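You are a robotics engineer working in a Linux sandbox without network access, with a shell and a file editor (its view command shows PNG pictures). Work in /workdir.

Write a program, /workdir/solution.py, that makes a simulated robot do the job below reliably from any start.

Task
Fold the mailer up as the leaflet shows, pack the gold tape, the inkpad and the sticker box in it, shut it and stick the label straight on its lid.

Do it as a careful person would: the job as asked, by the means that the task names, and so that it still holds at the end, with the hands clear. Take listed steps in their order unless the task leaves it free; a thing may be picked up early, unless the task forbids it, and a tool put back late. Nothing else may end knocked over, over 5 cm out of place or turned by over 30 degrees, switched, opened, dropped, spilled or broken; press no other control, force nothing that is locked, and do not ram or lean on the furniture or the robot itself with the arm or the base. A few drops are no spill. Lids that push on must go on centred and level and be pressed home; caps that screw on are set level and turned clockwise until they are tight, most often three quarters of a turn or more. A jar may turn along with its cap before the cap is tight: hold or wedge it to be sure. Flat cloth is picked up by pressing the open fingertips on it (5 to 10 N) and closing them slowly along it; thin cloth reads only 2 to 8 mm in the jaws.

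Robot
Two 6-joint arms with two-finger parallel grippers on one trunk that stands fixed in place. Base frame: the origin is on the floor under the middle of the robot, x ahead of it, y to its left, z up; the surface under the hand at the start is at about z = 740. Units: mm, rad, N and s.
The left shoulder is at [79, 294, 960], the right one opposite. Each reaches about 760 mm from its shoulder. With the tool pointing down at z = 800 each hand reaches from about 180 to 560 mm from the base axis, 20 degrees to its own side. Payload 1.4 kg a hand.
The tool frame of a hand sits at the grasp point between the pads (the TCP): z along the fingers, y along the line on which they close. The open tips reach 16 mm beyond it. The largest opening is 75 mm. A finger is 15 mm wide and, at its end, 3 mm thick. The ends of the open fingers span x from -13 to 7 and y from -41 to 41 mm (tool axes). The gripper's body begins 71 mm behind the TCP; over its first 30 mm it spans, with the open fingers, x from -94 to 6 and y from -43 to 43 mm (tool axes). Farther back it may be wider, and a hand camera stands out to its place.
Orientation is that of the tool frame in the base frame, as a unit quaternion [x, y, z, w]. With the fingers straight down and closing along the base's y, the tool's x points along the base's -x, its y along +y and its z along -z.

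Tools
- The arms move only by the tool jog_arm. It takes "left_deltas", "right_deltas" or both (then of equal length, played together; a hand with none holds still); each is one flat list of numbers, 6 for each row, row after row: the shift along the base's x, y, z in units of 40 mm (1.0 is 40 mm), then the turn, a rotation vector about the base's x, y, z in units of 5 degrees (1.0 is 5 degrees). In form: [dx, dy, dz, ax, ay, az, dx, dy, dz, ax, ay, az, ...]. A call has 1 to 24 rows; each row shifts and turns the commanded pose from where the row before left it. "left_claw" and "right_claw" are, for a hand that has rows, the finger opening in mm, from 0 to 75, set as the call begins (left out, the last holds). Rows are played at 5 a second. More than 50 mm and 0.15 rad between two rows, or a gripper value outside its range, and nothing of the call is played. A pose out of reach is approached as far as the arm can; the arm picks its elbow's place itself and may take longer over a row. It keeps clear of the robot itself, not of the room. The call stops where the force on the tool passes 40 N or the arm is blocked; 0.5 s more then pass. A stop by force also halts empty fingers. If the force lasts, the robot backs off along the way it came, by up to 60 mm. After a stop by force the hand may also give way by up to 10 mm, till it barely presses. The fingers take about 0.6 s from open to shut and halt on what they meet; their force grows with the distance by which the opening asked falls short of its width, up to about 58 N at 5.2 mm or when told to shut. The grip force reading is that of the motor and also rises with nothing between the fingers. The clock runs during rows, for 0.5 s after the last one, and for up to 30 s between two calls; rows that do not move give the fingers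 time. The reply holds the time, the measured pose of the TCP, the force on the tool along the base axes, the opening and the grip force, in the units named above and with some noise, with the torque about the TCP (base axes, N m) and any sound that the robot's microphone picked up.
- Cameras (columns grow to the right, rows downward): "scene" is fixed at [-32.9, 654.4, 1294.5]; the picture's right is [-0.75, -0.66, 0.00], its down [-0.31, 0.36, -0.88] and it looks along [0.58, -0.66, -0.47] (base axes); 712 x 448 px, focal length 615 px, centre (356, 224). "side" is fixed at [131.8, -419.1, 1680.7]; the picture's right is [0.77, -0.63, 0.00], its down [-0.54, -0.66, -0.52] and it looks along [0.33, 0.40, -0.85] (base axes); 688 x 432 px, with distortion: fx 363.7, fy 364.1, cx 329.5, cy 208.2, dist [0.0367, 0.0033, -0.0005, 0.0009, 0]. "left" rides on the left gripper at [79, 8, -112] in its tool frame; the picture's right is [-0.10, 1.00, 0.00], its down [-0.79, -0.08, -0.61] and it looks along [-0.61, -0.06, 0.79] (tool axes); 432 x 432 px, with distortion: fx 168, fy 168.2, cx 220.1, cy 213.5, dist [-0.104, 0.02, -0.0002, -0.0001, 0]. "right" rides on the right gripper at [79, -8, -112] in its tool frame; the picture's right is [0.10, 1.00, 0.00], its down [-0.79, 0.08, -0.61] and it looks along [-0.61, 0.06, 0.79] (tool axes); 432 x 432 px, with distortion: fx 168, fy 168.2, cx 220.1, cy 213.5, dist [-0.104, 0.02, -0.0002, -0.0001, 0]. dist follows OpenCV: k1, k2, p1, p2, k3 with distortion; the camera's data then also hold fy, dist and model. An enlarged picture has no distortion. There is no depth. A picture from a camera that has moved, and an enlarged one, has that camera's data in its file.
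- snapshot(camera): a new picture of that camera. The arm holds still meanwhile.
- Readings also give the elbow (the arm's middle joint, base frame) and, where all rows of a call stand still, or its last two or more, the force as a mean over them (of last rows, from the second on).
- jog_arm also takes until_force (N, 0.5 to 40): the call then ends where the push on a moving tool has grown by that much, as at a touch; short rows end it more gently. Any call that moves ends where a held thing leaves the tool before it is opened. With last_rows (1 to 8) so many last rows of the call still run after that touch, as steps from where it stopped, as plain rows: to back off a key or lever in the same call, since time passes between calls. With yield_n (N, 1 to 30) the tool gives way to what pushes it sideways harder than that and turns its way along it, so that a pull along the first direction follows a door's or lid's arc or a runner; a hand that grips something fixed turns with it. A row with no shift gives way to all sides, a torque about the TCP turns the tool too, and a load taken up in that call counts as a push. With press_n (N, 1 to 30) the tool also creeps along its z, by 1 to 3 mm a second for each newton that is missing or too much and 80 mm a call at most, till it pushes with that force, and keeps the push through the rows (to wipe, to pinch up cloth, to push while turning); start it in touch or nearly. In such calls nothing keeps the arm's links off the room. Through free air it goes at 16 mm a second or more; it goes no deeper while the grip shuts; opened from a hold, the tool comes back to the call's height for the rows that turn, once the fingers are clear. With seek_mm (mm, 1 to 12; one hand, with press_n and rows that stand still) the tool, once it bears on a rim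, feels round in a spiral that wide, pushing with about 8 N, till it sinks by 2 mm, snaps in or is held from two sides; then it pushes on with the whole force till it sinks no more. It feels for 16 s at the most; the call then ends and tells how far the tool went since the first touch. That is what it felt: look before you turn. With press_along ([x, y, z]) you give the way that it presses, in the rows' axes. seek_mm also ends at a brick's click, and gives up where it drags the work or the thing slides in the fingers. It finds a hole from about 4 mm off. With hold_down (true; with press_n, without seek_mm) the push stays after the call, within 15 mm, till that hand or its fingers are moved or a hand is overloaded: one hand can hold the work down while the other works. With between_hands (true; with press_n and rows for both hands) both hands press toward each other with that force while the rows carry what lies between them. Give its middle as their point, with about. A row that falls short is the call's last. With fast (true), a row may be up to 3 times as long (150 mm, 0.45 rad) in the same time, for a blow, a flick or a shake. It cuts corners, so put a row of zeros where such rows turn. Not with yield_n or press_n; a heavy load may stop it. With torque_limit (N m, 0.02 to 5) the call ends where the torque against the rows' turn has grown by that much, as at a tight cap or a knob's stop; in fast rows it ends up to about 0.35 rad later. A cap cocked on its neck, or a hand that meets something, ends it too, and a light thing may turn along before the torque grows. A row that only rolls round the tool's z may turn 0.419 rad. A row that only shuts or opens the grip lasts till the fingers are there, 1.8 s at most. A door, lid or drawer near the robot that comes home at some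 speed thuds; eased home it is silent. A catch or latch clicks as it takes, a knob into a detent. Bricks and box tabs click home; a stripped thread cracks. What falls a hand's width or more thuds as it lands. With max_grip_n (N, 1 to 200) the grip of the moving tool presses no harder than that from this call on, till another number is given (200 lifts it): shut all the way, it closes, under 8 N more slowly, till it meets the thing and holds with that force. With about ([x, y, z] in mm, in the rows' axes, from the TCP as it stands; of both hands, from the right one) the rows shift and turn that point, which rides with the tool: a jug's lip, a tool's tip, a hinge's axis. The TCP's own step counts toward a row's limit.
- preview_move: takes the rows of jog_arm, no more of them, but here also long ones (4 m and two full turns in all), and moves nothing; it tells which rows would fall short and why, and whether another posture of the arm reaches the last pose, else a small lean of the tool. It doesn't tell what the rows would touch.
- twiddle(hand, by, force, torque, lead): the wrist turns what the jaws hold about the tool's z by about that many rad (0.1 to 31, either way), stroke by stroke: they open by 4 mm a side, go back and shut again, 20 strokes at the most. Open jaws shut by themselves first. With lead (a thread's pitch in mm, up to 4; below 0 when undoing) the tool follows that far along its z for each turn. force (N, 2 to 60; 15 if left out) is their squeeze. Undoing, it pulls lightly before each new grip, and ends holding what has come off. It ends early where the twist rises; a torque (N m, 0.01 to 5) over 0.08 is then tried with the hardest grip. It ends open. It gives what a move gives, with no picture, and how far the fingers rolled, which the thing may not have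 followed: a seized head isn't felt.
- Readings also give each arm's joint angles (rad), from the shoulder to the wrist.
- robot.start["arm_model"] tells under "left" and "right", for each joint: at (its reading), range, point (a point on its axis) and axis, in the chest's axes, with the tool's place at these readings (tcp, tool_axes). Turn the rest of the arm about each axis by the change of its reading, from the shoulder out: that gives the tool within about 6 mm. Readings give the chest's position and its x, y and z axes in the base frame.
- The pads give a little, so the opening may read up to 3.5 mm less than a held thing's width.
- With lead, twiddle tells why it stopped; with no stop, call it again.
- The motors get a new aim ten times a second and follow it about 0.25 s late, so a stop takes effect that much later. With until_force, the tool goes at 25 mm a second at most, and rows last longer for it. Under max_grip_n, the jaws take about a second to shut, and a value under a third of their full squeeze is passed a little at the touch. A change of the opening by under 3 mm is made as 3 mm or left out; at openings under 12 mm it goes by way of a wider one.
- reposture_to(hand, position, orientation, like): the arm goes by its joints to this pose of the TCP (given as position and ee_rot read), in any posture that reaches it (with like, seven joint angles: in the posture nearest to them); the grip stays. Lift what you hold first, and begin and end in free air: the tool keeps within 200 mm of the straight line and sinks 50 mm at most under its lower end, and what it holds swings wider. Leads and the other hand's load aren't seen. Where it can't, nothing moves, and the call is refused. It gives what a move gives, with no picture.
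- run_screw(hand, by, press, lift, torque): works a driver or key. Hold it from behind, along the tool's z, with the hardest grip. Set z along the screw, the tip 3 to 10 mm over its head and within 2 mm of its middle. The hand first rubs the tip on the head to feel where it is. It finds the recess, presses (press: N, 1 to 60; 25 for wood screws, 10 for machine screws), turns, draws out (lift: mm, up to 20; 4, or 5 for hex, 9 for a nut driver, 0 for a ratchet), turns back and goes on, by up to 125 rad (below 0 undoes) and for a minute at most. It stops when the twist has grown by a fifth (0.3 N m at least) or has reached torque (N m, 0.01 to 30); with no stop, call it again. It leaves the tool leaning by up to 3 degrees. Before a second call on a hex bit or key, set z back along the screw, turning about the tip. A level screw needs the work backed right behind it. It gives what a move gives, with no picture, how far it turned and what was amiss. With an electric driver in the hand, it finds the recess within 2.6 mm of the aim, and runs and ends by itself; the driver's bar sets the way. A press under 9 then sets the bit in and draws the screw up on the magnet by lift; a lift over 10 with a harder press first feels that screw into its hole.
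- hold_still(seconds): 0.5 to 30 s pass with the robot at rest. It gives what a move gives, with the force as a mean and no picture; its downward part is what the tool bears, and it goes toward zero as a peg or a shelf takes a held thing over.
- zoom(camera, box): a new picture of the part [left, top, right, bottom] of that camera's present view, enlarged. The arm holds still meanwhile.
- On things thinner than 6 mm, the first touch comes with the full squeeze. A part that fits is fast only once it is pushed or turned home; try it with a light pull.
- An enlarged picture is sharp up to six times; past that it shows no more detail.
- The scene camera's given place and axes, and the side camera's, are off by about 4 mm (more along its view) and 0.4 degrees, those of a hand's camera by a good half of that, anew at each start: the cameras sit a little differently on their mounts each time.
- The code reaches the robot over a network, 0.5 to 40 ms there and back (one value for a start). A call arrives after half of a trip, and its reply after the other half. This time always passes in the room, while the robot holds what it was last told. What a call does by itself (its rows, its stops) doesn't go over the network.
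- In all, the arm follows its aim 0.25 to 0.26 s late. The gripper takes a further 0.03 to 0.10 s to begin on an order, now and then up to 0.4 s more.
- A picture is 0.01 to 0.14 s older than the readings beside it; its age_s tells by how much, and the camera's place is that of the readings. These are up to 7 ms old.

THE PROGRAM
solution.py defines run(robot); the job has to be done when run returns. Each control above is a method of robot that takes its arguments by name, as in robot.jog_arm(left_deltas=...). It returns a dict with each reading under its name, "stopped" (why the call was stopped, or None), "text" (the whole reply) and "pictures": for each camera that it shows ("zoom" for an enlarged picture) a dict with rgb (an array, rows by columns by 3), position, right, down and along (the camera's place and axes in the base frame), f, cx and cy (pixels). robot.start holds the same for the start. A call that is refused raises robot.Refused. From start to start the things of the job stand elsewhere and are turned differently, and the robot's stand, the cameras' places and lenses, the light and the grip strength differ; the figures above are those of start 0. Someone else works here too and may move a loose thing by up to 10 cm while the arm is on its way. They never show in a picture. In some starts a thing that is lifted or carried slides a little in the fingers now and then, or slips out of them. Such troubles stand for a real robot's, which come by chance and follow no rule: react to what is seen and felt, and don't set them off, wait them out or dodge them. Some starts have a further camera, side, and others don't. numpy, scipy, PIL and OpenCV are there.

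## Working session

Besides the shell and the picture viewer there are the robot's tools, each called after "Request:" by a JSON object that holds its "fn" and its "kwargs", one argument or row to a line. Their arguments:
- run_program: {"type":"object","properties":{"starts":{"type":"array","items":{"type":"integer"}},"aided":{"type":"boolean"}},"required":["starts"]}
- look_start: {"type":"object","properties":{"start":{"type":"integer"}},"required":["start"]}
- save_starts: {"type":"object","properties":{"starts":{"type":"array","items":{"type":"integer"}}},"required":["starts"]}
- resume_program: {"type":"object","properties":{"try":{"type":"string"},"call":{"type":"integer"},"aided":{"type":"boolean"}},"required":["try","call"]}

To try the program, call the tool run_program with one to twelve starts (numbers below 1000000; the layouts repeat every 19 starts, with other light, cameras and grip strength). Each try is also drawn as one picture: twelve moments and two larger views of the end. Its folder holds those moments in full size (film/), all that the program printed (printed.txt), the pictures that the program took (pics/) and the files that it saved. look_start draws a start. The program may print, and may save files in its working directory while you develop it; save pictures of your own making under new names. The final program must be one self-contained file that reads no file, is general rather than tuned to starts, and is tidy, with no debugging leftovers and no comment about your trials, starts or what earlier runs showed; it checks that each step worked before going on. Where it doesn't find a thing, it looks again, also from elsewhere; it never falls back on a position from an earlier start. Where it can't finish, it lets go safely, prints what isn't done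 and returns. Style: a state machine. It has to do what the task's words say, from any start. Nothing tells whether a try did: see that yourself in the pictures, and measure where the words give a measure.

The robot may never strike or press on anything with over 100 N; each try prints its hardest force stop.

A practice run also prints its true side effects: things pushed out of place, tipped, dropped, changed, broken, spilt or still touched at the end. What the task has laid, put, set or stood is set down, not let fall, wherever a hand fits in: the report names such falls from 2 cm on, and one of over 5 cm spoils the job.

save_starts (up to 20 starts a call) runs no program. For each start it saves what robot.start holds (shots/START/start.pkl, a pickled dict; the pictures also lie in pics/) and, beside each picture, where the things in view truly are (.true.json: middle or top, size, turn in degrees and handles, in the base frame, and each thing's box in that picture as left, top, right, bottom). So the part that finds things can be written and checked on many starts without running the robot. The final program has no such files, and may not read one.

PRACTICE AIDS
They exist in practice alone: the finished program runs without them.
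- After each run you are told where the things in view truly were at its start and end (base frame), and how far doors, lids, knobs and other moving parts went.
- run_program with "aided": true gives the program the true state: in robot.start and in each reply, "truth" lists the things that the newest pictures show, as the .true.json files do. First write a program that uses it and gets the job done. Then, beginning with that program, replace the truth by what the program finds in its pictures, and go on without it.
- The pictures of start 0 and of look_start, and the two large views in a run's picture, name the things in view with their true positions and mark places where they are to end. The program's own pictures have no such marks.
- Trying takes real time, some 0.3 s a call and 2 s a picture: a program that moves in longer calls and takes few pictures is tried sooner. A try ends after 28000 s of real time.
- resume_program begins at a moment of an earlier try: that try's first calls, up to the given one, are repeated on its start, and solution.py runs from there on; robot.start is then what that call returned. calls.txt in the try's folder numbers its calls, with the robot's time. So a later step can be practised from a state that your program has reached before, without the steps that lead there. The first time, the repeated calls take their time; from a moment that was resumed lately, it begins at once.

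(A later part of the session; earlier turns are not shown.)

```bash
cd /workdir && cat src/h_job.py | head -c 29000
```

```text
# ---------------------------------------------------------------- the job

HOLD = 12                       # N with which the mailer is held down by its front wall


def strip_of(arm):
    return [arm.name + " " + part for part in ("outer", "top", "inner")]


def ears_of(arm):
    return [arm.name + " " + part for part in ("front ear", "back ear")]


class Folding(Bench):
    """The steps that make a box of the blank."""

    @staticmethod
    def check_grip(arm):
        if arm.width < 1:
            raise Trouble("the card is not in the jaws")

    def check_angle(self, name, least):
        if self.mailer.angle(name) < least:
            raise Trouble("the crease of the %s stays at %.0f degrees" % (name, self.mailer.angle(name)))

    def front_key(self, arm, y, out, angle, tilt=0, push=(0, 0, 0), width=CARD):
        """The hand astride the front wall, with the wall and the floor at some angles."""
        angles = {"front": angle, "floor": tilt}
        t = self.pose(arm, self.spot(arm, "front", angles, -83, y), -90, 0, out, pitch=angle + tilt - 90)
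        return Key(t, width, self.toward(arm, push), angles)

    def plan_hoist(self, arm, tilt):
        """Takes the front wall's raised edge and lifts the floor by it, as nearly upright as the arms' reach allows."""
        top = np.interp(self.belief["place"][0], (425, 470), (82, 62))

        def keys_for(y, out, angle):
            aside = max(0, 51 * np.sin((angle - tilt) * DEG) - 31) * arm.side
            t = self.front_key(arm, y, out, angle - tilt, tilt).frame
            keys = [Key(t @ frame([0, -aside, 10 - back]), 75, angles={"floor": tilt}) for back in (40, 0)]
            for share, up in zip(np.linspace(0, 1, 7), np.linspace(3, top, 7)):
                push = 4 * (share > 0) * vec(np.sin(up * DEG), 0, np.cos(up * DEG))
                keys.append(self.front_key(arm, y, out, angle + share * (top + 13 - angle) - up, up, push, 0))
            return keys

        return self.room.choose(arm, keys_for, around((45, 12, 1, 2), (25, 6, 2, 2), (62, 5, 1, 3)), ("front",))

    def plan_raising(self, arm):
        works = [self.plan_flick(arm), self.plan_hoist(arm, 12)]
        nearer = np.interp(self.belief["place"][0], (425, 470), (0, 12))
        stances = around((103 - nearer, 4, 1, 2), (15, 15, 2, 3), (-90 + nearer, 10, 2, 2), (31, 6, 2, 2))
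        return self.plan_hold(works, 70 - 2 * nearer, 20, stances)

    def well_placed(self):
        """Whether the blank faces the robot, with room on the board for a fingertip in front of it."""
        board, (x, y, yaw) = self.room.blocks["board"], self.belief["place"]
        edge = carry(inverse(board.frame) @ self.mailer.frame, [-102.3, 50, 0])[0] + board.half[0]
        log('placed', self.belief["place"], 'edge %.0f' % edge)  #DEV
        with suppress(Trouble):
            return abs(wrapped(yaw, 360)) < 16 and edge > 6 and 318 < x < 495 - abs(y) / 3 and self.plan_raising(self.left).merit > -4.5

    def arrange(self):
        """Pushes the blank round till it faces the robot, within good reach."""
        board = self.room.blocks["board"].frame
        x, y, _ = carry(inverse(board), [400, 0, 0])
        goal = board @ frame([np.clip(x, -66, -7), np.clip(y, -45, 25), 6])
        for _ in range(14):
            if self.well_placed():
                return
            self.shove(goal)
        raise Trouble("the blank does not come into place")

    def raise_walls(self):
        """Gets hold of the front wall and works the creases of that and of the back wall loose."""
        arm, other = self.rig.arms
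        self.stand_by(other)
        self.approach(lambda: self.plan_flick(arm))
        self.hold(self.approach(lambda: self.plan_raising(arm), arm))
        self.look(arm, scene=False)
        self.flick(arm)
        self.mailer.expect("floor", 13, 6)
        self.look(arm, scene=False)
        plan = self.plan_hoist(arm, self.mailer.angle("floor"))
        self.reach(plan)
        self.follow(plan, plan.keys[1:2], 60)
        self.follow(plan, plan.keys[2:3], 15, 2)
        self.check_grip(arm)
        self.follow(plan, plan.keys[3:], 70, 1)
        self.robot.hold_still(seconds=5)
        self.follow(plan, [key._replace(push=0 * Z) for key in plan.keys[:1:-1] if key.angles["floor"] > 32], 90)
        self.mailer.expect("floor", 40, 6)
        self.stand_by(other)

        def crank(*angles):
            return [self.front_key(arm, *plan.option[:2], front, floor, vec(-1, 0, -3) * (floor <= 0), 0) for front, floor in angles]

        self.follow(plan, crank((45, 30), (68, 12)), 70)
        self.follow(plan, crank((85, 0), (100, -1)), 25, 1)
        for name, angle, spread in (("floor", 0, 1), ("back", 0.65 * (plan.keys[-1].angles["floor"] - 9), 8), ("front", 95, 4)):
            self.mailer.expect(name, angle, spread)
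        self.belief.loosen("lid", 3)
        self.look(other, arm, slid=10)
        self.check_grip(arm)
        with self.mailer.supposing({"front": 70}):
            place = self.place_for(lambda: [self.hold_for_front(self.plan_front(arm)), self.hold_for_back(self.plan_back(arm))])[0]
        self.belief.reset("place", place, 2)
        self.follow(plan, crank((100, -1), (112, -1)), 50)
        self.robot.hold_still(seconds=4)
        self.rig.move(arm, crank((70, 0))[0].frame, speed=60, push=0 * Z)
        self.ungrip(arm, 40)
        self.mailer.expect("front", 65, 8)
        self.look(arm, other, slid=6)

    def plan_front(self, arm):
        return self.plan_bend(arm, "front", (-90, 35), 230, [(-45, 15, 33)])

    def plan_back(self, arm, upright=92, cranks=4):
        """Sweeps the lid upright by its wing, grips that and cranks the back wall over."""
        start = self.mailer.angle("back")

        def keys_for(out, x, most):
            def key(angle, width, push=(0, 0, 0), away=0):
                cock = max(0, 92 - angle)
                point = self.spot(arm, "back", {"back": angle}, x, 100)
                t = self.pose(arm, point, -90, 0, out, pitch=90 - angle - cock)
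                aside = (196 - x) * np.sin(cock * DEG) - width / 2 + away if width else 0
                return Key(t @ frame(arm.side * aside * Y), width, self.toward(arm, push), {"back": min(angle, LIMIT)})

            keys = [key(start, 75, away=10)] + [key(a, 75) for a in np.linspace(start, upright, 4)] + [key(upright, 0)]
            keys.insert(0, keys[0]._replace(frame=shifted(keys[0].frame, self.toward(arm, (0, 45, 15)))))
            return keys + [key(a, 0, (-1, 0, -4)) for a in np.linspace(105, most, cranks)]

        return self.room.choose(arm, keys_for, around((30, 5, 1, 4), (172, 10, 2, 0), (143, 7, 3, 0)), ("lid", "flap", arm.name + " wing"), enough=4)

    def hold_for_front(self, plan):
        return self.plan_hold([plan], 26, 22, around((24, 4, 1, 1), (35, 12, 3, 2), (-100, 10, 1, 4), (41, 5, 3, 1)))

    def hold_for_back(self, plan):
        sweep = plan._replace(keys=plan.keys[:7], shapes=plan.shapes[:7])
        return self.plan_hold([sweep], 30, 14, around((-5, 5, 1, 1), (69, 9, 5, 1), (-90, 15, 1, 1), (35, 6, 3, 1)))

    def plan_overbend(self, arm):
        """Presses on the back wall while that leans over the floor."""
        def keys_for(y, yaw, out):
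            t = self.against(self.pose(arm, self.spot(arm, "back", {}, 94, y, 0), yaw, 0, out), 0, "back", {})[0]
            return [Key(shifted(t, up * Z), 0, self.toward(arm, push * vec(-0.34, 0, -0.94))) for up, push in ((20, 0), (0, 0), (0, 16))]

        options = around((50, 8, 2, 3), (-70, 20, 2, 2), (15, 5, 2, 3))
        return self.room.choose(arm, keys_for, options, ("back", "lid"), self.room.other(arm))

    def set_front(self):
        """Overbends the front wall, so that it stays upright."""
        arm = self.left
        plan = self.approach(lambda: self.plan_front(arm))
        self.hold(self.hold_for_front(plan))
        self.look(arm, scene=False)
        plan = self.plan_front(arm)
        self.reach(plan)
        self.bend(plan, "front", 146, 18)
        self.rig.withdraw(arm, 40)
        for hand in self.rig.arms:
            self.mailer.expect(hand.name + " front ear", -6, 6)
        self.look(arm, slid=3)
        self.check_angle("front", 73)

    def set_back(self):
        """Overbends the back wall, so that it stays upright."""
        arm, other = self.rig.arms
        plan = self.plan_back(arm)
        self.reach(plan)
        self.let_go(other)
        self.hold(self.hold_for_back(plan))
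        self.follow(plan, plan.keys[1:6], 70, 1)
        self.follow(plan, plan.keys[6:7], 45, 2)
        self.let_go(other)
        self.mailer.expect("back", 92, 4)
        self.stand_by(other)
        self.follow(plan, plan.keys[7:], 70, 1)
        self.mailer.expect("back", 135, 5)
        self.mailer.expect("lid", 8, 4)
        self.look(other, slid=6)
        over = self.plan_overbend(other)
        self.reach(over)
        self.follow(over, over.keys[1:2], 30)
        self.rig.press(other, over.keys[2].push, rows=6)
        self.robot.hold_still(seconds=7)
        self.S('overbent', other)  #DEV
        self.stand_by(other)
        self.follow(plan, [key._replace(push=0.5 * key.push) for key in plan.keys[-2:6:-1]], 50)
        self.rig.grip(arm, 75, 6)
        self.rig.withdraw(arm, 70)
        for name, angle, spread in (("back", 86, 6), ("lid", 0, 4), ("left back ear", -10, 10), ("right back ear", -10, 10)):
            self.mailer.expect(name, angle, spread)
        self.look(other, arm, slid=10)
        self.check_angle("back", 74)

    def place_for(self, plan_works, yaw=0):
        """A place of the mailer that suits some pieces of work, and the space that they take up there."""
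        place = self.room.best_place(plan_works, around((405, 25, 4, 3), (20, 30, 4, 6), (yaw, 12, 1, 1)))
        with self.mailer.supposing({"place": place}):
            return place, sum((work.shapes for work in plan_works()), [])

    def take_along(self, arm, keys_for, options, touch, place, others):
        """Grips the card, slides it to a place and holds it down there, clear of some other shapes."""
        now = self.mailer.frame
        options = [(cost, option) for cost, option in options if self.room.spare(arm, keys_for(*option)[:2], touch)[0] > 1]
        with self.mailer.supposing({"place": place}):
            plan = self.room.choose(arm, keys_for, options, touch, others, enough=5)
            keys = [key._replace(frame=now @ inverse(self.mailer.frame) @ key.frame) for key in plan.keys[:3]]
        self.reach(plan._replace(keys=keys))
        self.follow(plan, keys[1:2], 60)
        self.follow(plan, keys[2:], 60, 3)
        self.check_grip(arm)
        self.follow(plan, plan.keys[2:3], 50)
        self.follow(plan, [plan.keys[3]._replace(push=-2 * Z)], 15)
        self.rig.press(arm, plan.keys[3].push)
        self.belief.reset("place", place, [2, 2, 1])
        return plan

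    def grip_front(self, arm, place, others=()):
        angle, held = self.mailer.angle("front"), 91 if self.latched else 87

        def keys_for(y, out):
            key = self.front_key(arm, y, out, angle, width=36)
            return [key._replace(frame=key.frame @ frame(-45 * Z)), key, key._replace(width=0),
                    self.front_key(arm, y, out, held, 0, (0, 0, -HOLD), 0),
                    self.front_key(arm, y, out, held - 8, 8 if self.latched else 11, (0, 0, 1), 0)]

        plan = self.take_along(arm, keys_for, around((50, 8, 2, 2), (25, 5, 3, 4)), ("front",), place, others)
        self.mailer.expect("front", min(held, 90), 2)
        return plan

    def ungrip(self, arm, width=36, away=55):
        if arm.push.any():
            self.rig.press(arm, np.zeros(3), rows=2)
        self.rig.grip(arm, width)
        self.rig.withdraw(arm, away)

    def plan_ear(self, arm, which):
        name = "%s %s ear" % (arm.name, which)
        if which == "front":
            return self.plan_bend(arm, name, (-75, 119), 55, [(-5, 3, 31), (52, 5, 32), (58, 4, 31)])
        return self.plan_bend(arm, name, (74, 120), 55, [(21, 3, 36), (50, 12, 35), (72, 17, 34), (60, 30, 39)])

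    def fold_ear(self, arm, which, force):
        plan = self.plan_ear(arm, which)
        self.reach(plan)
        self.bend(plan, "%s %s ear" % (arm.name, which), 115 + 5 * force, force)
        self.rig.withdraw(arm, 45)

    def side_key(self, arm, x, back, y, z, width, out=0, push=(0, 0, 0), angles=(90, 90, 90)):
        """The hand at a side wall, its jaws closing across that."""
        t = self.pose(arm, vec(x, y, z), 0, 0, out) @ frame(axes=turn(-back * DEG * Y))
        return Key(t, width, self.toward(arm, push), dict(zip(strip_of(arm), angles)))

    def plan_sweep(self, arm):
        """Gets under a side strip and sweeps it up and over the ears."""
        strip = strip_of(arm)

        def keys_for(x, first, back):
            keys = [self.side_key(arm, x, first, y, z, 0, 44, angles=(a, 0, 0)) for y, z, a in ((214, 16, 0), (208, 4, 0), (186, 4, 6))]
            for a, b, out, width in ((15, 0, 44, 0), (30, 0, 41, 0), (50, 0, 34, 0), (70, 0, 25, 0), (90, 0, 17, 0),
                                     (91, 22, 14, 28), (91, 46, 14, 56), (91, 70, 17, 56), (91, 92, 20, 56)):
                angles = dict(zip(strip, (a, b, 0)))
                _, y, z = self.spot(arm, strip[2], angles, x, 176, 0)
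                way = min(a + 1.3 * b, 175) * DEG
                key = self.side_key(arm, x, np.interp(a, (15, 90), (first, back)), y, z, width, out,
                                    (2.3 if b else 1.3) * vec(0, -np.sin(way), np.cos(way)), (a, b, 0))
                keys.append(key._replace(frame=self.against(key.frame, 0, strip[2], angles)[0] @ frame(arm.side * width / 2 * Y)))
            return keys + [self.side_key(arm, x, back, 74, 44, 40, 19, (0, -0.5, -2.5), (90, 80, 20)),
                           self.side_key(arm, x, back, 82, 40, 22, 12, (0, 0, -4), (90, 80, 45))]

        return self.room.choose(arm, keys_for, around((-14, 6, 2, 1), (12, 7, 1, 2), (24, 4, 2, 3)), ("board", *strip, *ears_of(arm)), enough=5)

    def plan_latch(self, arm):
        """Pushes the inner wall down with the open fingers, pinches it home and rocks its tab into the slot."""
        def keys_for(x, back):
            keys = [self.side_key(arm, x, back, *rest) for rest in (
                (82, 41, 22, 12, (0, 0, -4), (90, 88, 35)), (83, 30, 22, 5, (0, 0, -4), (90, 90, 55)),
                (80, 12, 30, 0, (0, 0, -1), (90, 90, 62)), (87.6, 13, 0))]
            corner = carry(self.mailer.frame, [0, arm.side * 90, 52])
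            return keys + [keys[-1]._replace(frame=about(corner, self.toward(arm, X) * arm.side * rock * DEG) @ keys[-1].frame,
                                             push=-10 * Z) for rock in (0, 10, 21)]

        return self.room.choose(arm, keys_for, around((-14, 6, 2, 1), (24, 4, 2, 3)),
                                ("board", "floor", *strip_of(arm), *ears_of(arm)), enough=3)

    def seat(self, arm):
        """Presses on top of a side wall, so that its tab goes all the way in."""
        def keys_for(x, out, back):
            return [Key(self.pose(arm, vec(x, 87, z), -90, back, out), 24, -push * Z) for z, push in ((68, 0), (55, 1), (52, 16))]

        plan = self.room.choose(arm, keys_for, around((-8, 6, 2, 1), (0, 5, 1, 2), (0, 4, 0, 2)), (*strip_of(arm), *ears_of(arm)),
                                self.room.other(arm), enough=5)
        self.reach(plan)
        self.rig.settle(arm, within=1.5, tries=2)
        self.follow(plan, plan.keys[1:2], 25)
        self.follow(plan, plan.keys[2:], 4, 5)
        self.S('seated', arm)  #DEV
        self.let_go(arm)

    def gauge(self, names, point, *arms):
        """Measures the angles of some small panels in enlarged pictures of a point of the mailer."""
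        views = [self.close_up(arm.name, carry(self.mailer.frame, point), 75) for arm in arms]
        self.before(views)  #DEV
        for name in names:
            angle, merit = self.mailer.gauge(views, name, 0, 120)
            if merit > 0.06:
                self.mailer.expect(name, angle, 3)
            log('gauge', name, angle, '%.2f' % merit, 'true', truth_of(sum(self.robot.truths[-4:], []))[1].get(name))  #DEV

    def fold_ears(self, arm):
        """With the other hand holding the front wall, bends both ears of one side in."""
        def plan_works():
            works = [self.plan_ear(arm, "back"), self.plan_ear(arm, "front")]
            with self.mailer.supposing(dict.fromkeys(ears_of(arm), 88)):
                return works + [self.plan_sweep(arm), self.plan_latch(arm)._replace(shapes=[])]

        other = self.rig.other(arm)
        self.stand_by(arm)
        self.holder = self.grip_front(other, *self.place_for(plan_works))
        self.reach(self.plan_ear(arm, "back"))
        self.look(arm, other, slid=4)
        for force in (5, 6.5, 8):
            slack = [which for which in ("back", "front") if self.mailer.angle("%s %s ear" % (arm.name, which)) < 78]
            if not slack:
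                break
            for which in slack:
                self.fold_ear(arm, which, force)
            self.belief.loosen("back", 8)
            self.look(arm, other, slid=5)
            self.gauge(ears_of(arm), [0, arm.side * 95, 35], arm)
        for name in ears_of(arm):
            self.check_angle(name, 70)
        if not self.latched:                                    # bending its ear has pushed the back wall outward
            plan = self.plan_back(arm, 100, 0)
            self.reach(plan)
            self.follow(plan, plan.keys[1:6], 70, 3)
            self.S('righted', arm)  #DEV
            self.follow(plan, plan.keys[3:4], 30)
            self.rig.withdraw(arm, 60)
            self.mailer.expect("back", 86, 4)

    def roll(self, arm):
        """Raises a side wall and rolls its inner wall over the ears."""
        other, holder = self.rig.other(arm), self.holder
        plan = self.plan_sweep(arm)
        self.reach(plan)
        self.follow(holder, holder.keys[4:], 30, 1)
        self.follow(plan, plan.keys[1:3], 30)
        self.S('under', arm)  #DEV
        self.follow(holder, [holder.keys[3]._replace(push=0 * Z)], 30)
        self.rig.press(other, -HOLD * Z)
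        self.mailer.expect(arm.name + " outer", 5, 3)
        self.look(other, slid=4)
        plan = self.plan_sweep(arm)
        self.follow(plan, plan.keys[3:8], 50)
        self.follow(plan, plan.keys[8:12], 35, 1)
        self.S('astride', arm)  #DEV
        self.follow(plan, plan.keys[12:13], 20, 1)
        self.S('D', arm)  #DEV
        self.follow(plan, plan.keys[13:], 20, 12)
        self.S('E', arm)  #DEV
        for name, angle, spread in zip(strip_of(arm), (89, 92 if self.latched else 70, 40), (3, 8, 14)):
            self.mailer.expect(name, angle, spread)
        for name in ears_of(arm):
            self.mailer.expect(name, 90, 0.5)
        self.ungrip(other)
        self.look(other, slid=6)
        log('back %.0f front %.0f' % (self.mailer.angle("back"), self.mailer.angle("front")))  #DEV
        if self.latched or self.mailer.angle("back") > 80:
            self.stand_by(other)
        else:
            prop = self.plan_back(other, 97, 0)
            self.reach(prop)
            self.follow(prop, prop.keys[1:6], 70)
            self.follow(prop, prop.keys[6:7], 45, 2)
            self.mailer.expect("back", 90, 3)
            self.belief.loosen("lid", 2)
            self.look(arm, slid=4)

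    def latch(self, arm):
        """Locks the tab of a rolled side wall in its slot."""
        other = self.rig.other(arm)
        plan, clicks = self.plan_latch(arm), self.rig.clicks
        self.follow(plan, plan.keys[:2], 20, 8)
        self.S('forked', arm)  #DEV
        if gap(arm.hand(), arm.goal())[0] > 14:
            raise Trouble("the inner wall does not go down")
        for attempt in range(3):
            self.follow(plan, [plan.keys[2]._replace(frame=plan.keys[2 + bool(attempt)].frame)], 30, max_grip_n=200)
            self.follow(plan, plan.keys[3:4], 20, 3)
            self.S('pinched', arm)  #DEV
            self.follow(plan, plan.keys[4:], 35, 2, max_grip_n=22 + 6 * attempt)
            self.S('rocked', arm)  #DEV
            self.rig.press(arm, np.zeros(3), rest=1)
            if self.rig.clicks > clicks:
                break
        self.rig.grip(arm, 50, max_grip_n=200)
        self.rig.move(arm, arm.goal() @ frame(-10 * Z), shifted(plan.keys[3].frame @ frame(-55 * Z), 10 * Z), speed=70)
        for name, angle in zip((*strip_of(arm), "front", "back"), (89.5, 88, 92, 88, 88)):
            self.mailer.expect(name, angle, 1.5)
        self.look(arm, slid=5)
        self.seat(arm)
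        if not other.claw:
            self.ungrip(other, 60, 60)
        self.stand_by(arm)
        self.look(arm, other, slid=10)
        if self.rig.clicks == clicks:
            raise Trouble("the tab has not clicked")
        self.latched.append(arm.name)
        for name in (*strip_of(arm), *ears_of(arm)):
            self.mailer.lock(name, 89.5)
        for name in ("front", "back"):
            self.mailer.lock(name, 89)
```

```bash
cd /workdir && cat src/h_job.py | tail -c +29001; cat src/j_main.py
```

```text
# ---------------------------------------------------------------- the state machine

State = namedtuple("State", "action following fallback tries")


class Job(Finishing):
    """Goes from state to state. After trouble it lets go, looks again and takes up the work at a fallback state."""

    def states(self):
        left, right = self.rig.arms
        return {"survey": State(self.survey, "arrange", "survey", 3),
                "arrange": State(self.arrange, "raise walls", "arrange", 3),
                "raise walls": State(self.raise_walls, "front wall", "arrange", 3),
                "front wall": State(self.set_front, "back wall", "front wall", 3),
                "back wall": State(self.set_back, "left ears", "back wall", 3),
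                "left ears": State(partial(self.fold_ears, left), "left wall", "left ears", 3),
                "left wall": State(partial(self.roll, left), "left tab", "left ears", 3),
                "left tab": State(partial(self.latch, left), "right ears", "left ears", 3),
                "right ears": State(partial(self.fold_ears, right), "right wall", "right ears", 3),
                "right wall": State(partial(self.roll, right), "right tab", "right ears", 3),
                "right tab": State(partial(self.latch, right), "turn box", "right ears", 3),
                "turn box": State(self.turn_box, "first good", "turn box", 3),
                "first good": State(self.pack, "second good", "first good", 5),
                "second good": State(self.pack, "third good", "second good", 5),
                "third good": State(self.pack, "left wing", "third good", 5),
                "left wing": State(partial(self.fold_wing, left), "right wing", "left wing", 3),
                "right wing": State(partial(self.fold_wing, right), "flap", "right wing", 3),
                "flap": State(self.twist_flap, "lid", "flap", 3),
                "lid": State(self.shut, "peel label", "flap", 3),
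                "peel label": State(self.peel_label, "stick label", "peel label", 3),
                "stick label": State(self.stick_label, "done", "stick label", 2)}

    def recover(self):
        """Lets go of the card, takes both hands aside and looks at the mailer anew."""
        for arm in self.rig.arms:
            with suppress(Trouble):
                self.rig.press(arm, np.zeros(3), rows=2)
                if not arm.cargo:
                    self.rig.grip(arm, max(arm.width + 12, 30) if arm.width < 50 else arm.claw, max_grip_n=200)
                self.rig.withdraw(arm, 35, 5, 60)
        self.mailer.expect("back", self.mailer.angle("back") + self.mailer.angle("floor"), 5)
        self.mailer.expect("floor", 0, 0.5)
        if "feeder" in self.room.blocks:
            for arm in self.rig.arms:
                with suppress(Trouble):
                    self.stand_by(arm)
            self.look(*self.rig.arms, slid=15)

    def work(self, name="survey"):
        states = self.states()
        while name != "done":
            state = states[name]
            if self.entering(name): return  #DEV
            self.attempts[name] += 1
            try:
                state.action()
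                name = state.following
            except (Trouble, self.robot.Refused) as trouble:
                print("%s: %s" % (name, trouble))
                log('TROUBLE', trace())  #DEV
                self.recover()
                if self.attempts[name] >= state.tries:
                    print("Not done: " + ", ".join(list(states)[list(states).index(name):]))
                    return
                name = state.fallback


def run(robot):
    Job(robot).work()
```

```bash
cd /workdir && cat src/i_finish.py
```

```text
# ---------------------------------------------------------------- packing, shutting and labelling

LID_TOP = 52.5


class Finishing(Folding):
    """The steps that fill the box, shut it and label it."""

    @staticmethod
    def round_thing(foot, yaw, lean):
        """The hand frame with level jaws round a low thing that stands at a point."""
        t = frame(foot, turn(yaw * DEG * Z) @ pointing(0, (-lean, 0)))
        return shifted(t @ frame(-6 * X), 3 * Z) @ frame((9 - lean / 12) * vec(np.cos(lean * DEG), 0, -np.sin(lean * DEG)))

    def plan_pick(self, arm, name):
        """Grips one of the goods across its flats, leaning the hand as far as the reach calls for."""
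        thing = self.room.blocks[name]
        foot = carry(thing.frame, -GOODS_HEIGHT / 2 * Z)
        ahead = np.arctan2(*(foot - arm.points[0])[1::-1]) / DEG
        square = name != "gold tape"

        def keys_for(yaw, lean, width):
            t = self.round_thing(foot, yaw, lean)
            return [Key(shifted(t, 28 * Z), width), Key(t, width), Key(shifted(t, 68 * Z), GOODS[name])]

        yaws = ahead + wrapped(heading(thing.frame) / DEG - ahead, 10) + np.arange(-90, 61, 10)
        askew = abs(wrapped(yaws - heading(thing.frame) / DEG, 90)) * square
        options = [(off / 7 + abs(yaw - ahead + 20) / 60 + abs(lean - 18) / 12 + (28 - spare) / 6, (yaw, lean, GOODS[name] + spare))
                   for yaw, off in zip(yaws, askew) if off < 35 for lean in (0, 10, 18, 24, 30, 35, 39, 43) for spare in (28, 18)]
        return self.room.choose(arm, keys_for, sorted(options), (name, "board"), self.room.other(arm), 5)

    def slot(self, name, taken):
        """The first free place for one of the goods in a row across the box."""
        places = np.arange(-70, 71 - GOODS[name]) + GOODS[name] / 2
        return max(places, key=lambda y: min([8] + [abs(y - at) - (GOODS[name] + GOODS[other]) / 2 for other, at in taken.items()]))

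    def plan_lay(self, arm, name, lean, slot):
        """Lowers one of the goods into its slot. The hand may lean a little less than when it took hold."""
        def keys_for(x, y, yaw, tip):
            foot = carry(self.mailer.frame, [x, y, CARD - 1 + GOODS[name] / 2 * np.sin(tip * DEG)])
            t = self.round_thing(foot, yaw + heading(self.mailer.frame) / DEG, lean - tip)
            return [Key(shifted(t, up * Z), GOODS[name] + 8) for up in (66, 30, 0)]

        options = around((-3, 3, 1, 1), (slot, 4, 2, 1), (-90, 8, 1, 1), (np.clip(lean - 30, 0, 8), 4, 0, 2))
        return self.room.choose(arm, keys_for, options, ("floor", "board", *GOODS), enough=3)

    def turn_box(self):
        """Turns the box end on to the arm that packs, whose wrist then passes the lid. The far goods go in first."""
        arm, other = self.rig.arms
        self.seek(arm, GOODS)
        self.stand_by(arm)
        leans, slots = {name: self.plan_pick(arm, name).option[1] for name in GOODS}, {}
        self.order = sorted(GOODS, key=leans.get, reverse=True)
        for name in self.order:
            slots[name] = self.slot(name, slots)
        self.grip_front(other, self.place_for(lambda: [self.plan_lay(arm, name, leans[name], slots[name]) for name in GOODS], 40)[0])
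        self.ungrip(other)
        self.park(other)
        self.look(arm, other, slid=5)

    def is_packed(self, name):
        x, y, _ = carry(inverse(self.mailer.frame), self.room.blocks[name].frame[:3, 3])
        if abs(x) < 45 and abs(y) < 80:
            self.packed[name] = y
        return name in self.packed

    def sight(self, arm, name):
        """Hovers over one of the goods till that is seen to stay in its place."""
        for _ in range(4):
            before = self.room.blocks[name].frame[:3, 3]
            plan = self.plan_pick(arm, name)
            self.room.travel(arm, plan.keys[-1].frame, 75)
            if not self.find(name, [self.close_up(arm.name, before, 130)], before, 45):
                self.seek(arm, [name])
            elif np.linalg.norm(self.room.blocks[name].frame[:3, 3] - before) < 20:
                return
        raise Trouble("the %s is not where it was seen" % name)

    def check_hold(self, arm, name):
        if arm.width < 10:
            arm.cargo = []
            raise Trouble("the %s has slipped out of the fingers" % name)

    def pick(self, arm, name):
        self.sight(arm, name)
        plan = self.plan_pick(arm, name)
        self.reach(plan)
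        self.rig.settle(arm, within=2, tries=2)
        self.follow(plan, plan.keys[1:2], 35, 1)
        self.rig.grip(arm, 0, 7, max_grip_n=14)
        thing, self.lean = self.room.blocks.pop(name), plan.option[1]
        arm.cargo = [(inverse(plan.keys[1].frame) @ thing.frame, *thing.solid())]
        self.rig.move(arm, plan.keys[2].frame, speed=80)
        log(name, 'width', arm.width, vec(*plan.option))  #DEV
        self.check_hold(arm, name)

    def lay(self, arm, name):
        slot = self.slot(name, self.packed)
        self.room.travel(arm, self.plan_lay(arm, name, self.lean, slot).keys[0].frame, speed=150)
        self.check_hold(arm, name)
        self.look(arm, slid=3)
        plan = self.plan_lay(arm, name, self.lean, slot)
        self.room.travel(arm, plan.keys[0].frame, speed=60)
        self.rig.settle(arm, within=1.5, tries=2)
        self.rig.move(arm, plan.keys[-1].frame, speed=40, rest=1)
        self.W(arm, 0)  #DEV
        self.check_hold(arm, name)
        place = arm.hand() @ arm.cargo.pop()[0]
        self.room.blocks[name] = Block(place, (GOODS[name], GOODS[name], GOODS_HEIGHT), 2)
        self.rig.grip(arm, GOODS[name] + 12, max_grip_n=200)
        self.rig.move(arm, plan.keys[0].frame, speed=60)
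        self.find(name, [self.close_up(arm.name, place[:3, 3], 110)], place[:3, 3], 30)

    def pack(self):
        """Puts the next of the goods in the box."""
        arm, name = self.left, next(name for name in self.order if name not in self.packed)
        if not arm.cargo:
            if name not in self.room.blocks:
                self.peer_in(arm, name) or self.seek(arm, [name])
            if self.is_packed(name):
                return
            self.pick(arm, name)
        self.lay(arm, name)
        if not self.is_packed(name):
            raise Trouble("the %s is not in the box" % name)

    def peer_in(self, arm, name):
        """Looks for one of the goods in the box."""
        middle = self.mailer.frame[:3, 3]
        self.room.travel(arm, shifted(self.plan_lay(arm, name, 5, 35).keys[0].frame, 25 * Z), 75)
        return self.find(name, [self.close_up(arm.name, middle, 140)], middle, 80)

    def lid_key(self, arm, name, x, y, out, width, push=(0, 0, 0), **angles):
        """The hand astride the lid or its flap, with these at some angles."""
        now = {**self.mailer.angles(), **angles}
        pitch = 90 - now["back"] - now["lid"] - now["flap"] * (name == "flap")
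        return Key(self.pose(arm, self.spot(arm, name, angles, x, y), -90, 0, out, pitch=pitch), width, self.toward(arm, push), angles)

    def plan_wing(self, arm):
        """Twists a wing square in the jaws, as a push would bend the lid instead, then pushes it on with one finger."""
        name, start = arm.name + " wing", self.mailer.angle(arm.name + " wing")

        def keys_for(out, x, twisted):
            def swung(angle):
                frames = panel_frames(self.mailer.frame, {**self.mailer.angles(), name: angle})
                return frames[name] @ inverse(frames["lid"]) @ self.lid_key(arm, "lid", x, 111, out, 0).frame

            def key(angle, width=0, away=0):
                return Key(swung(angle) @ frame(-away * Z), width, angles={name: angle})

            def push(angle, force):
                corner = carry(swung(angle), [-6.5, arm.side * CARD / 2, 0])
                t = frame(corner, swung(twisted)[:3, :3]) @ frame([6.5, -arm.side * 15, 0])
                way = 0.7 * (angle - 90) * DEG
                return Key(t, 30, self.toward(arm, force * vec(np.sin(way), -np.cos(way), 0)), {name: angle})

            return [key(start, 30, 40), key(start, 30), *map(key, np.linspace(start, twisted, 5)),
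                    *(push(angle, 3.4) for angle in np.linspace(twisted + 5, 146, 5)), push(110, 2), key(twisted, 30), key(twisted, 30, 40)]

        return self.room.choose(arm, keys_for, around((50, 5, 1, 2), (154, 6, 1, 1), (82, 8, 1, 0)), (name,), enough=4)

    def plan_ending(self, end, out):
        """All the work that is done after the box has been moved for the last time."""
        left, right = self.rig.arms
        with self.mailer.supposing({"flap": 81, "lid": 7, "right wing": 88}):
            works = [self.plan_shut(left)]
        with self.mailer.supposing({"flap": 89, "lid": 89, "right wing": 88}):
            stick = self.plan_stick(right, end, out)
            works += [stick, self.plan_dabs(left, [(3, -5 * end)], stick.shapes[4:])]
        return works + [self.plan_twist(right)]

    def fold_wing(self, arm):
        name, other = arm.name + " wing", self.rig.other(arm)
        for good in GOODS:
            self.room.blocks.pop(good, None)
        self.stand_by(arm)
        corner = self.plan_peel(self.right, self.room.blocks["label"].frame).option[:2]
        place = self.place_for(lambda: [self.plan_wing(arm)] + (self.plan_ending(*corner) if arm is self.right else []))[0]
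        with self.mailer.supposing({"place": place}):
            shapes = self.plan_wing(arm).shapes
        self.grip_front(other, place, shapes)
        self.reach(self.plan_wing(arm))
        self.look(arm, other, slid=4)
        plan = self.plan_wing(arm)
        self.reach(plan)
        self.rig.settle(arm, within=1.5, tries=2)
        self.follow(plan, plan.keys[1:3], 50, 2)
        self.follow(plan, plan.keys[3:7], 70)
        self.S('twisted', arm)  #DEV
        self.drive(plan, plan.keys[7:12], 8)
        self.robot.hold_still(seconds=8)
        self.S('held', arm)  #DEV
        self.follow(plan, plan.keys[12:], 70)
        self.ungrip(other)
        self.stand_by(other)
        self.belief.loosen("lid", 4)
        self.mailer.expect(name, 80, 20)
        self.look(arm, other, slid=5)
        self.gauge([name], [30, arm.side * 80, 105], arm, other)
        self.check_angle(name, 76)

    def plan_twist(self, arm):
        """Takes the flap by its edge and turns it over, while pressing the box on the board."""
        def keys_for(y, out, most):
            def key(angle, width, push=(0, 0, 0)):
                return self.lid_key(arm, "flap", 224, y, out, width, push, flap=angle)

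            first = key(self.mailer.angle("flap"), 36)
            return [first._replace(frame=first.frame @ frame(-40 * Z)), first, first._replace(width=0),
                    *(key(angle, 0, (2.2, 0, -4)) for angle in np.linspace(first.angles["flap"] + 8, most, 5))]

        return self.room.choose(arm, keys_for, around((40, 8, 1, 1), (36, 6, 3, 2), (79, 5, 2, 0)), ("flap",), enough=4)

    def twist_flap(self):
        arm = self.right
        plan = self.approach(lambda: self.plan_twist(arm))
        self.follow(plan, plan.keys[1:3], 60, 3)
        self.follow(plan, plan.keys[3:], 70, 1)
        self.mailer.expect("flap", plan.keys[-1].angles["flap"] - 4, 5)
        self.belief.loosen("lid", 4)
        self.look(arm, self.rig.other(arm), slid=5)
        self.check_grip(arm)

    def plan_shut(self, arm):
        """Pushes the flap on down with one open finger, pinches it against the lid and cranks that over the box."""
        start, lid = self.mailer.angle("flap"), self.mailer.angle("lid")

        def keys_for(y, out, most):
            keys = []
            for angle in np.linspace(start, 108, 3):
                t = self.pose(arm, self.spot(arm, "flap", {"flap": angle}, 226, y, 0), -90, 0, out, pitch=-lid)
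                t = self.against(t, 0, "flap", {"flap": angle})[0] @ frame(arm.side * 17 * Y)
                keys.append(Key(t, 34, self.toward(arm, (1.5, 0, -6.5)) * (angle > start), {"flap": angle}))
            keys.insert(0, keys[0]._replace(frame=shifted(keys[0].frame, 15 * Z)))
            for angle in (lid, *np.linspace(lid + 6, most, 5)):
                x, push = (191, (0.5, 0, -6)) if angle == lid else (186, (0, 0, -4))
                key = self.lid_key(arm, "lid", x, y, out, 26, push, flap=125, lid=angle)
                keys.append(key._replace(frame=key.frame @ frame(-arm.side * (26 - CARD) / 2 * Y)))
            return keys + [keys[-1]._replace(frame=keys[-1].frame @ frame(-38 * Z), push=0 * Z)]

        return self.room.choose(arm, keys_for, around((25, 8, 2, 2), (30, 5, 2, 3), (66, 2, 1, 0)), ("flap", "lid"), enough=4)

    def plan_press(self, arm, angle, others):
        """Takes over the lid with the closed fingertips and presses it down."""
        def keys_for(y, yaw, out):
            def key(lid, push, above=0):
                t = self.pose(arm, self.spot(arm, "lid", {"lid": lid}, 180, y, 0), yaw, 5, out)
                return Key(shifted(self.against(t, 0, "lid", {"lid": lid})[0], above * Z), 0, -push * Z, {"lid": lid})

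            return [key(angle, 0, 18), key(angle, 0), key(angle + 4, 3), key(90, 5)]

        return self.room.choose(arm, keys_for, around((45, 8, 2, 3), (-45, 20, 2, 2), (25, 5, 2, 3)), ("lid", "flap"), others, 6)

    def shut(self):
        """Takes the bent flap over from the other hand and brings the lid down with the flap inside the front wall."""
        arm, other = self.rig.arms
        plan = self.plan_shut(arm)
        self.reach(plan)
        self.follow(plan, [plan.keys[1], plan.keys[1]._replace(push=-4 * Z)], 30, 1)
        self.rig.press(other, np.zeros(3), rows=2)
        self.rig.grip(other, 20)
        self.rig.withdraw(other, 50)
        self.S('handed', arm)  #DEV
        self.follow(plan, plan.keys[2:4], 30, 1)
        self.S('108', arm)  #DEV
        self.follow(plan, plan.keys[4:5], 30, 1)
        self.S('118', arm)  #DEV
        self.mailer.expect("flap", 125, 6)
        self.stand_by(other)
        self.follow(plan, plan.keys[5:-1], 60, 1)
        self.S('cranked')  #DEV
        angle = plan.keys[-1].angles["lid"]
        self.mailer.expect("lid", angle, 4)
        self.look(other, slid=6)
        press = self.plan_press(other, self.mailer.angle("lid"), self.room.other(other))
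        self.reach(press)
        self.follow(press, press.keys[1:3], 25)
        self.S('taken over')  #DEV
        self.rig.press(arm, np.zeros(3))
        self.rig.withdraw(arm, 70, speed=40)
        self.S('out')  #DEV
        self.follow(press, press.keys[3:], 20, 2)
        self.S('down')  #DEV
        self.rig.press(other, -12 * Z, rest=10)
        self.S('pressed')  #DEV
        self.let_go(other)
        self.rig.withdraw(other, 0, 60)
        for name in ("lid", "flap"):
            self.mailer.expect(name, 89, 3)
        self.look(arm, other, slid=6)
        self.check_angle("lid", 83)

    @staticmethod
    def on_corner(arm, end, out, dip, shift=(0, 0, 0)):
        """In a label's frame, the hand that holds one of its near corners, bent up by dip."""
        axes = turn(-90 * DEG * Y) @ pointing(-90 * arm.side, (0, arm.side * out))
        return frame([-9.3, 37 * end, 0], turn(dip * DEG * Y)) @ frame(vec(-9.4, 0, 0) + shift, axes)

    def plan_peel(self, arm, label):
        """Takes a corner that overhangs the feeder and rolls it up, so that the label peels off along its length."""
        def keys_for(end, out, dip):
            deeper, lower = 18.7 * (1 - np.cos(min(dip, 44) * DEG)), max(0, 18.7 * np.sin(dip * DEG) - 8)
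            keys = [Key(label @ self.on_corner(arm, end, out, dip, shift), 26)
                    for shift in ((-30, 0, -lower), (deeper, 0, -lower), (deeper, 0, 0))]
            for roll, y, z in ((0, 0, 0), (16, 0, 1), (28, 3, 12), (28, 12, 32), (28, 24, 52), (28, 34, 70), (20, 36, 88)):
                peeled = frame([0, -end * y, z]) @ about(26 * end * Y, end * roll * DEG * X)
                keys.append(Key(label @ peeled @ self.on_corner(arm, end, out, dip), 0))
            return keys

        return self.room.choose(arm, keys_for, around((1, 2, 1, 0), (20, 10, 4, 1), (23, 6, 0, 5)), ("label",), enough=5)

    def peel_label(self):
        arm, near = self.right, self.room.blocks["label"].frame[:3, 3]
        self.stand_by(self.left)
        self.hover(arm, near + [-10, 0, 75], 10, 15)
        if not self.find("label", [self.close_up(arm.name, near, 110)], near, 40):
            self.seek(arm, ["label"])
        plan = self.plan_peel(arm, self.room.blocks["label"].frame)
        self.reach(plan)
        self.rig.settle(arm, within=1.5, tries=2)
        self.follow(plan, plan.keys[1:3], 30, 1)
        self.rig.settle(arm, within=1.5, tries=2)
        self.follow(plan, plan.keys[3:4], 30, 3)
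        for key in plan.keys[4:]:
            self.follow(plan, [key], 25, 1)
            log('peel lag %.0f' % gap(arm.hand(), arm.goal())[0])  #DEV
            if gap(arm.hand(), arm.goal())[0] > 26:
                raise Trouble("the label does not peel off")
        self.corner = plan.option[:2]
        del self.room.blocks["label"]
        arm.cargo = [(inverse(self.on_corner(arm, *self.corner, 0)), *hull((-25, -28, 28, -43, 43), (2, -28, 28, -43, 43)))]
        self.L('peeled', arm)  #DEV

    def plan_stick(self, arm, end, out, askew=np.eye(4)):
        """Sets the label's far edge on the lid, lowers the rest round that edge and draws the finger out from under it."""
        label = self.mailer.frame @ frame(LID_TOP * Z) @ inverse(askew)

        def keys_for(dip):
            keys = [Key(label @ frame(up * Z) @ about(28 * X, tilt * DEG * Y) @ about(37 * end * Y, -end * tilt / 5 * DEG * X)
                        @ self.on_corner(arm, end, out, dip - tilt), 0) for up, tilt in ((30, dip), (9, dip), (0, dip), (0, dip / 2), (0, 0))]
            free = label @ self.on_corner(arm, end, out, dip, (0, 0, 6))
            return keys + [Key(free, 12), Key(shifted(free, self.toward(arm, (-30, 0, 3))), 12)]

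        return self.room.choose(arm, keys_for, around((22, 4, 0, 5)), ("lid", "flap", "front"), enough=5)

    def plan_dabs(self, arm, spots, others):
        """Presses on some spots of the lid with the closed fingertips."""
        def keys_for(yaw, out):
            return [Key(self.pose(arm, vec(x, arm.side * y, LID_TOP + up), yaw, -3, out), 0, -push * Z)
                    for k, (x, y) in enumerate(spots) for up, push in ((7 if k else 30, 0), (2, 0), (0, 4), (0, 4), (7, 0))]

        return self.room.choose(arm, keys_for, around((-80, 20, 0, 3), (8, 8, 1, 3)), ("lid",), others, 8)

    def stick_label(self):
        (other, arm), (end, out) = self.rig.arms, self.corner
        self.reach(self.plan_stick(arm, end, out))
        self.stand_by(other)
        self.look(other, slid=2)
        self.close_up(other.name, carry(self.mailer.frame, 90 * Z), 80)
        arm.cargo = []
        plan = self.plan_stick(arm, end, out)
        self.follow(plan, plan.keys[1:2], 30)
        self.rig.settle(arm)
        self.L('hover', arm)  #DEV
        self.follow(plan, plan.keys[2:5], 15, 1)
        self.L('laid', arm)  #DEV
        dab = self.plan_dabs(other, [(3, -5 * end)], plan.shapes[4:])
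        self.reach(dab)
        self.follow(dab, dab.keys[1:4], 25, 1)
        self.L('dabbed', arm)  #DEV
        self.follow(plan, plan.keys[5:6], 30, 2)
        self.L('open', arm)  #DEV
        self.follow(plan, plan.keys[6:], 15, 1)
        self.L('out', arm)  #DEV
        self.stand_by(other)
        self.stand_by(arm)
        dab = self.plan_dabs(other, lattice((19, -19, 3), (-35 * end, 35 * end, 6)), self.room.other(other))
        self.reach(dab)
        self.follow(dab, dab.keys, 40)
        self.stand_by(other)
        for hand in self.rig.arms: self.close_up(hand.name, carry(self.mailer.frame, 54 * Z), 110)
        self.L('end', arm)  #DEV
```

```bash
cd /workdir && for s in 4 18; do echo "--- $s"; grep -E "gold|TROUBLE" runs/092_start$s/log.txt | head -8; done; echo --- 11; sed -n '/== raise_walls/,$p' runs/092_start11/log.txt | cut -c1-260 | head -30; echo --- 7; sed -n '/== raise_walls/,/== front_wall/p' runs/092_start7/log.txt | cut -c1-260 | head -30; echo --- 3;  sed -n '/== raise_walls/,/== front_wall/p' runs/092_start3/log.txt | cut -c1-260 | head -14
```

```text
--- 4
#22 gold tape 0.47 [-92.9,112.6,0]
#24 gold tape 0.55 [1.7,0.4,0]
#26 gold tape 0.51 [0.7,-0.5,0]
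#28 gold tape 0.52 [3.6,0.1,0]
#30 gold tape 0.57 [0.6,0,0]
TROUBLE <run_path>.Trouble: the gold tape is not in sight survey:1638 seek:1614
#60 gold tape 0.51 [-0.6,1.2,0]
#62 gold tape 0.55 [0.6,1,0]
--- 18
#22 gold tape 0.48 [-1.4,-1.9,0]
#24 gold tape 0.42 [-112.1,212.8,0]
#26 gold tape 0.47 [-0.1,-2.8,0]
#28 gold tape 0.55 [-5,0.1,0]
#30 gold tape 0.40 [-112.4,211.9,0]
TROUBLE <run_path>.Trouble: the gold tape is not in sight survey:1638 seek:1614
#60 gold tape 0.51 [0,-1.4,0]
#62 gold tape 0.54 [-0.1,-1.8,0]
--- 11
== raise_walls 27 t 31
   ! 29 left hand out of reach, approached as far as the arm can: row 23 (row 23: the arm would meet the robot's body; short by 4.0 mm and 0.017 rad)
#32 saw 0.94   at [323,-12,3] err [0.5,1.1,0.3]
#37 saw 0.93   at [323,-12,3] err [0.5,0.9,0.3]
#43 saw 0.89   at [323,-12,3] err [1.2,1,0.4]
#66 flicked front=5 back=40 [336,-11,788,3,41]
   ! 67 left hand out of reach, approached as far as the arm can: row 1 (row 1: the arm would meet the other arm; short by 17.0 mm and 0.017 rad)
TROUBLE <run_path>.Trouble: a move was out of reach raise_walls:1798 flick:1455 follow:1351 glide:443 play:428 send:352 fall_short:377
   ! 70 left hand out of reach, approached as far as the arm can: row 2 (row 2: the arm would meet the other arm; short by 10.0 mm and 0.0 rad)
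#79 saw 0.93   at [323,-12,3] err [-0.3,0.4,-0.1]
== arrange1 79 t 128
placed [322.7,-11.6,2.9] edge 8
== raise_walls1 79 t 128
#83 saw 0.93 front=1 back=12  at [323,-12,3] err [-0.1,0.5,-0.1]
#88 saw 0.92   at [323,-12,3] err [-0,0.8,-0]
#95 saw 0.78 back=4 back=4(-1) at [323,-12,3] err [1.6,1.5,-0.1]
#113 flicked front=4 back=42 LO=2 [337,-11,789,3,42]
   ! 114 left hand out of reach, approached as far as the arm can: row 1 (row 1: the arm would meet the other arm; short by 15.0 mm and 0.017 rad)
TROUBLE <run_path>.Trouble: a move was out of reach raise_walls:1798 flick:1455 follow:1351 glide:443 play:428 send:352 fall_short:377
   ! 117 left hand out of reach, approached as far as the arm can: row 2 (row 2: the arm would meet the other arm; short by 9.0 mm and 0.0 rad)
#126 saw 0.94   at [323,-11,3] err [-0.4,0.2,-0.3]
== arrange2 126 t 212
placed [322.6,-10.8,2.7] edge 8
== raise_walls2 126 t 212
#130 saw 0.94 front=1 back=14  at [323,-11,3] err [-0.2,-0.2,-0.3]
#135 saw 0.92   at [323,-11,3] err [-0.2,0.2,-0.3]
#143 saw 0.74 back=4 back=4(-1) at [323,-11,3] err [1.1,0.5,-0.4]
#164 flicked front=4 back=43 [337,-10,789,3,43]
   ! 165 left hand out of reach, approached as far as the arm can: row 1 (row 1: the arm would meet the other arm; short by 14.0 mm and 0.017 rad)
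TROUBLE <run_path>.Trouble: a move was out of reach raise_walls:1798 flick:1455 follow:1351 glide:443 play:428 send:352 fall_short:377
--- 7
== raise_walls 27 t 33
#32 saw 0.94   at [370,-105,-13] err [-1.2,1.5,-0.3]
#38 saw 0.94   at [370,-105,-13] err [-0.9,0.8,-0.3]
#44 saw 0.90   at [370,-105,-13] err [-0.4,0.6,-0.3]
#80 flicked front=5 back=44 [384,-108,789,-13,44]
   ! 81 left hand out of reach, approached as far as the arm can: row 1 (row 1: the arm would meet the other arm; short by 10.0 mm and 0.0 rad)
TROUBLE <run_path>.Trouble: a move was out of reach raise_walls:1798 flick:1455 follow:1351 glide:443 play:428 send:352 fall_short:377
   ! 84 left hand out of reach, approached as far as the arm can: row 1 (row 1: the arm would meet the other arm; short by 10.0 mm and 0.017 rad)
#93 saw 0.93   at [370,-104,-13] err [-1.6,0.5,-0.5]
== arrange1 93 t 151
placed [368.4,-103.5,-13.5] edge 30
== raise_walls1 93 t 151
#97 saw 0.93 front=1  at [370,-104,-13] err [-1.4,-0.4,-0.5]
plan plan_hold r [103,0,-100,31] room -1 aim 1
#103 saw 0.89 back=14  at [370,-104,-13] err [-1.4,-0.3,-0.5]
#109 saw 0.76 back=6 back=6(-1) at [370,-104,-13] err [2.3,-0.4,-0.5]
#132 flicked front=4 back=48 LO=3 [387,-108,792,-13,48]
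#134 saw 0.90 front=1 back=15 back=15(-1) at [372,-105,-13] err [-0.6,1.3,-0.4]
#150 saw 0.92 front=96 back=40  at [376,-105,-14] err [-0.8,0.6,-0.1]
place [405,20,0] 6.0
#158 saw 0.86 front=63 back=36 LO=0  at [403,19,1] err [-0.6,-0.2,-0.6]
== front_wall 158 t 281
--- 3
== raise_walls 41 t 54
#45 saw 0.94   at [417,-1,3] err [-1.6,0.5,0]
#51 saw 0.92   at [417,-1,3] err [-0.7,1.1,0.1]
#58 saw 0.92   at [417,-1,3] err [-0.5,1.7,0.3]
   ! 74 left hand out of reach, approached as far as the arm can: row 5 (row 5: the arm would meet the other arm; short by 6.0 mm and 0.0 rad)
   ! 87 left hand out of reach, approached as far as the arm can: row 2 (row 2: the arm would meet the other arm; short by 6.0 mm and 0.0 rad)
TROUBLE <run_path>.Trouble: a move was out of reach raise_walls:1798 flick:1449 follow:1351 glide:443 play:428 send:352 fall_short:377
#99 saw 0.93   at [417,0,3] err [-1,0.1,-0.3]
== arrange1 99 t 148
placed [416,0.1,2.7] edge 12
== raise_walls1 99 t 148
#103 saw 0.89   at [417,0,3] err [-1.1,0.1,-0.3]
#109 saw 0.91 back=5  at [417,0,3] err [-0.4,0.8,-0.3]
#115 saw 0.54   at [418,0,3] err [0.6,0.2,-0.3]
```

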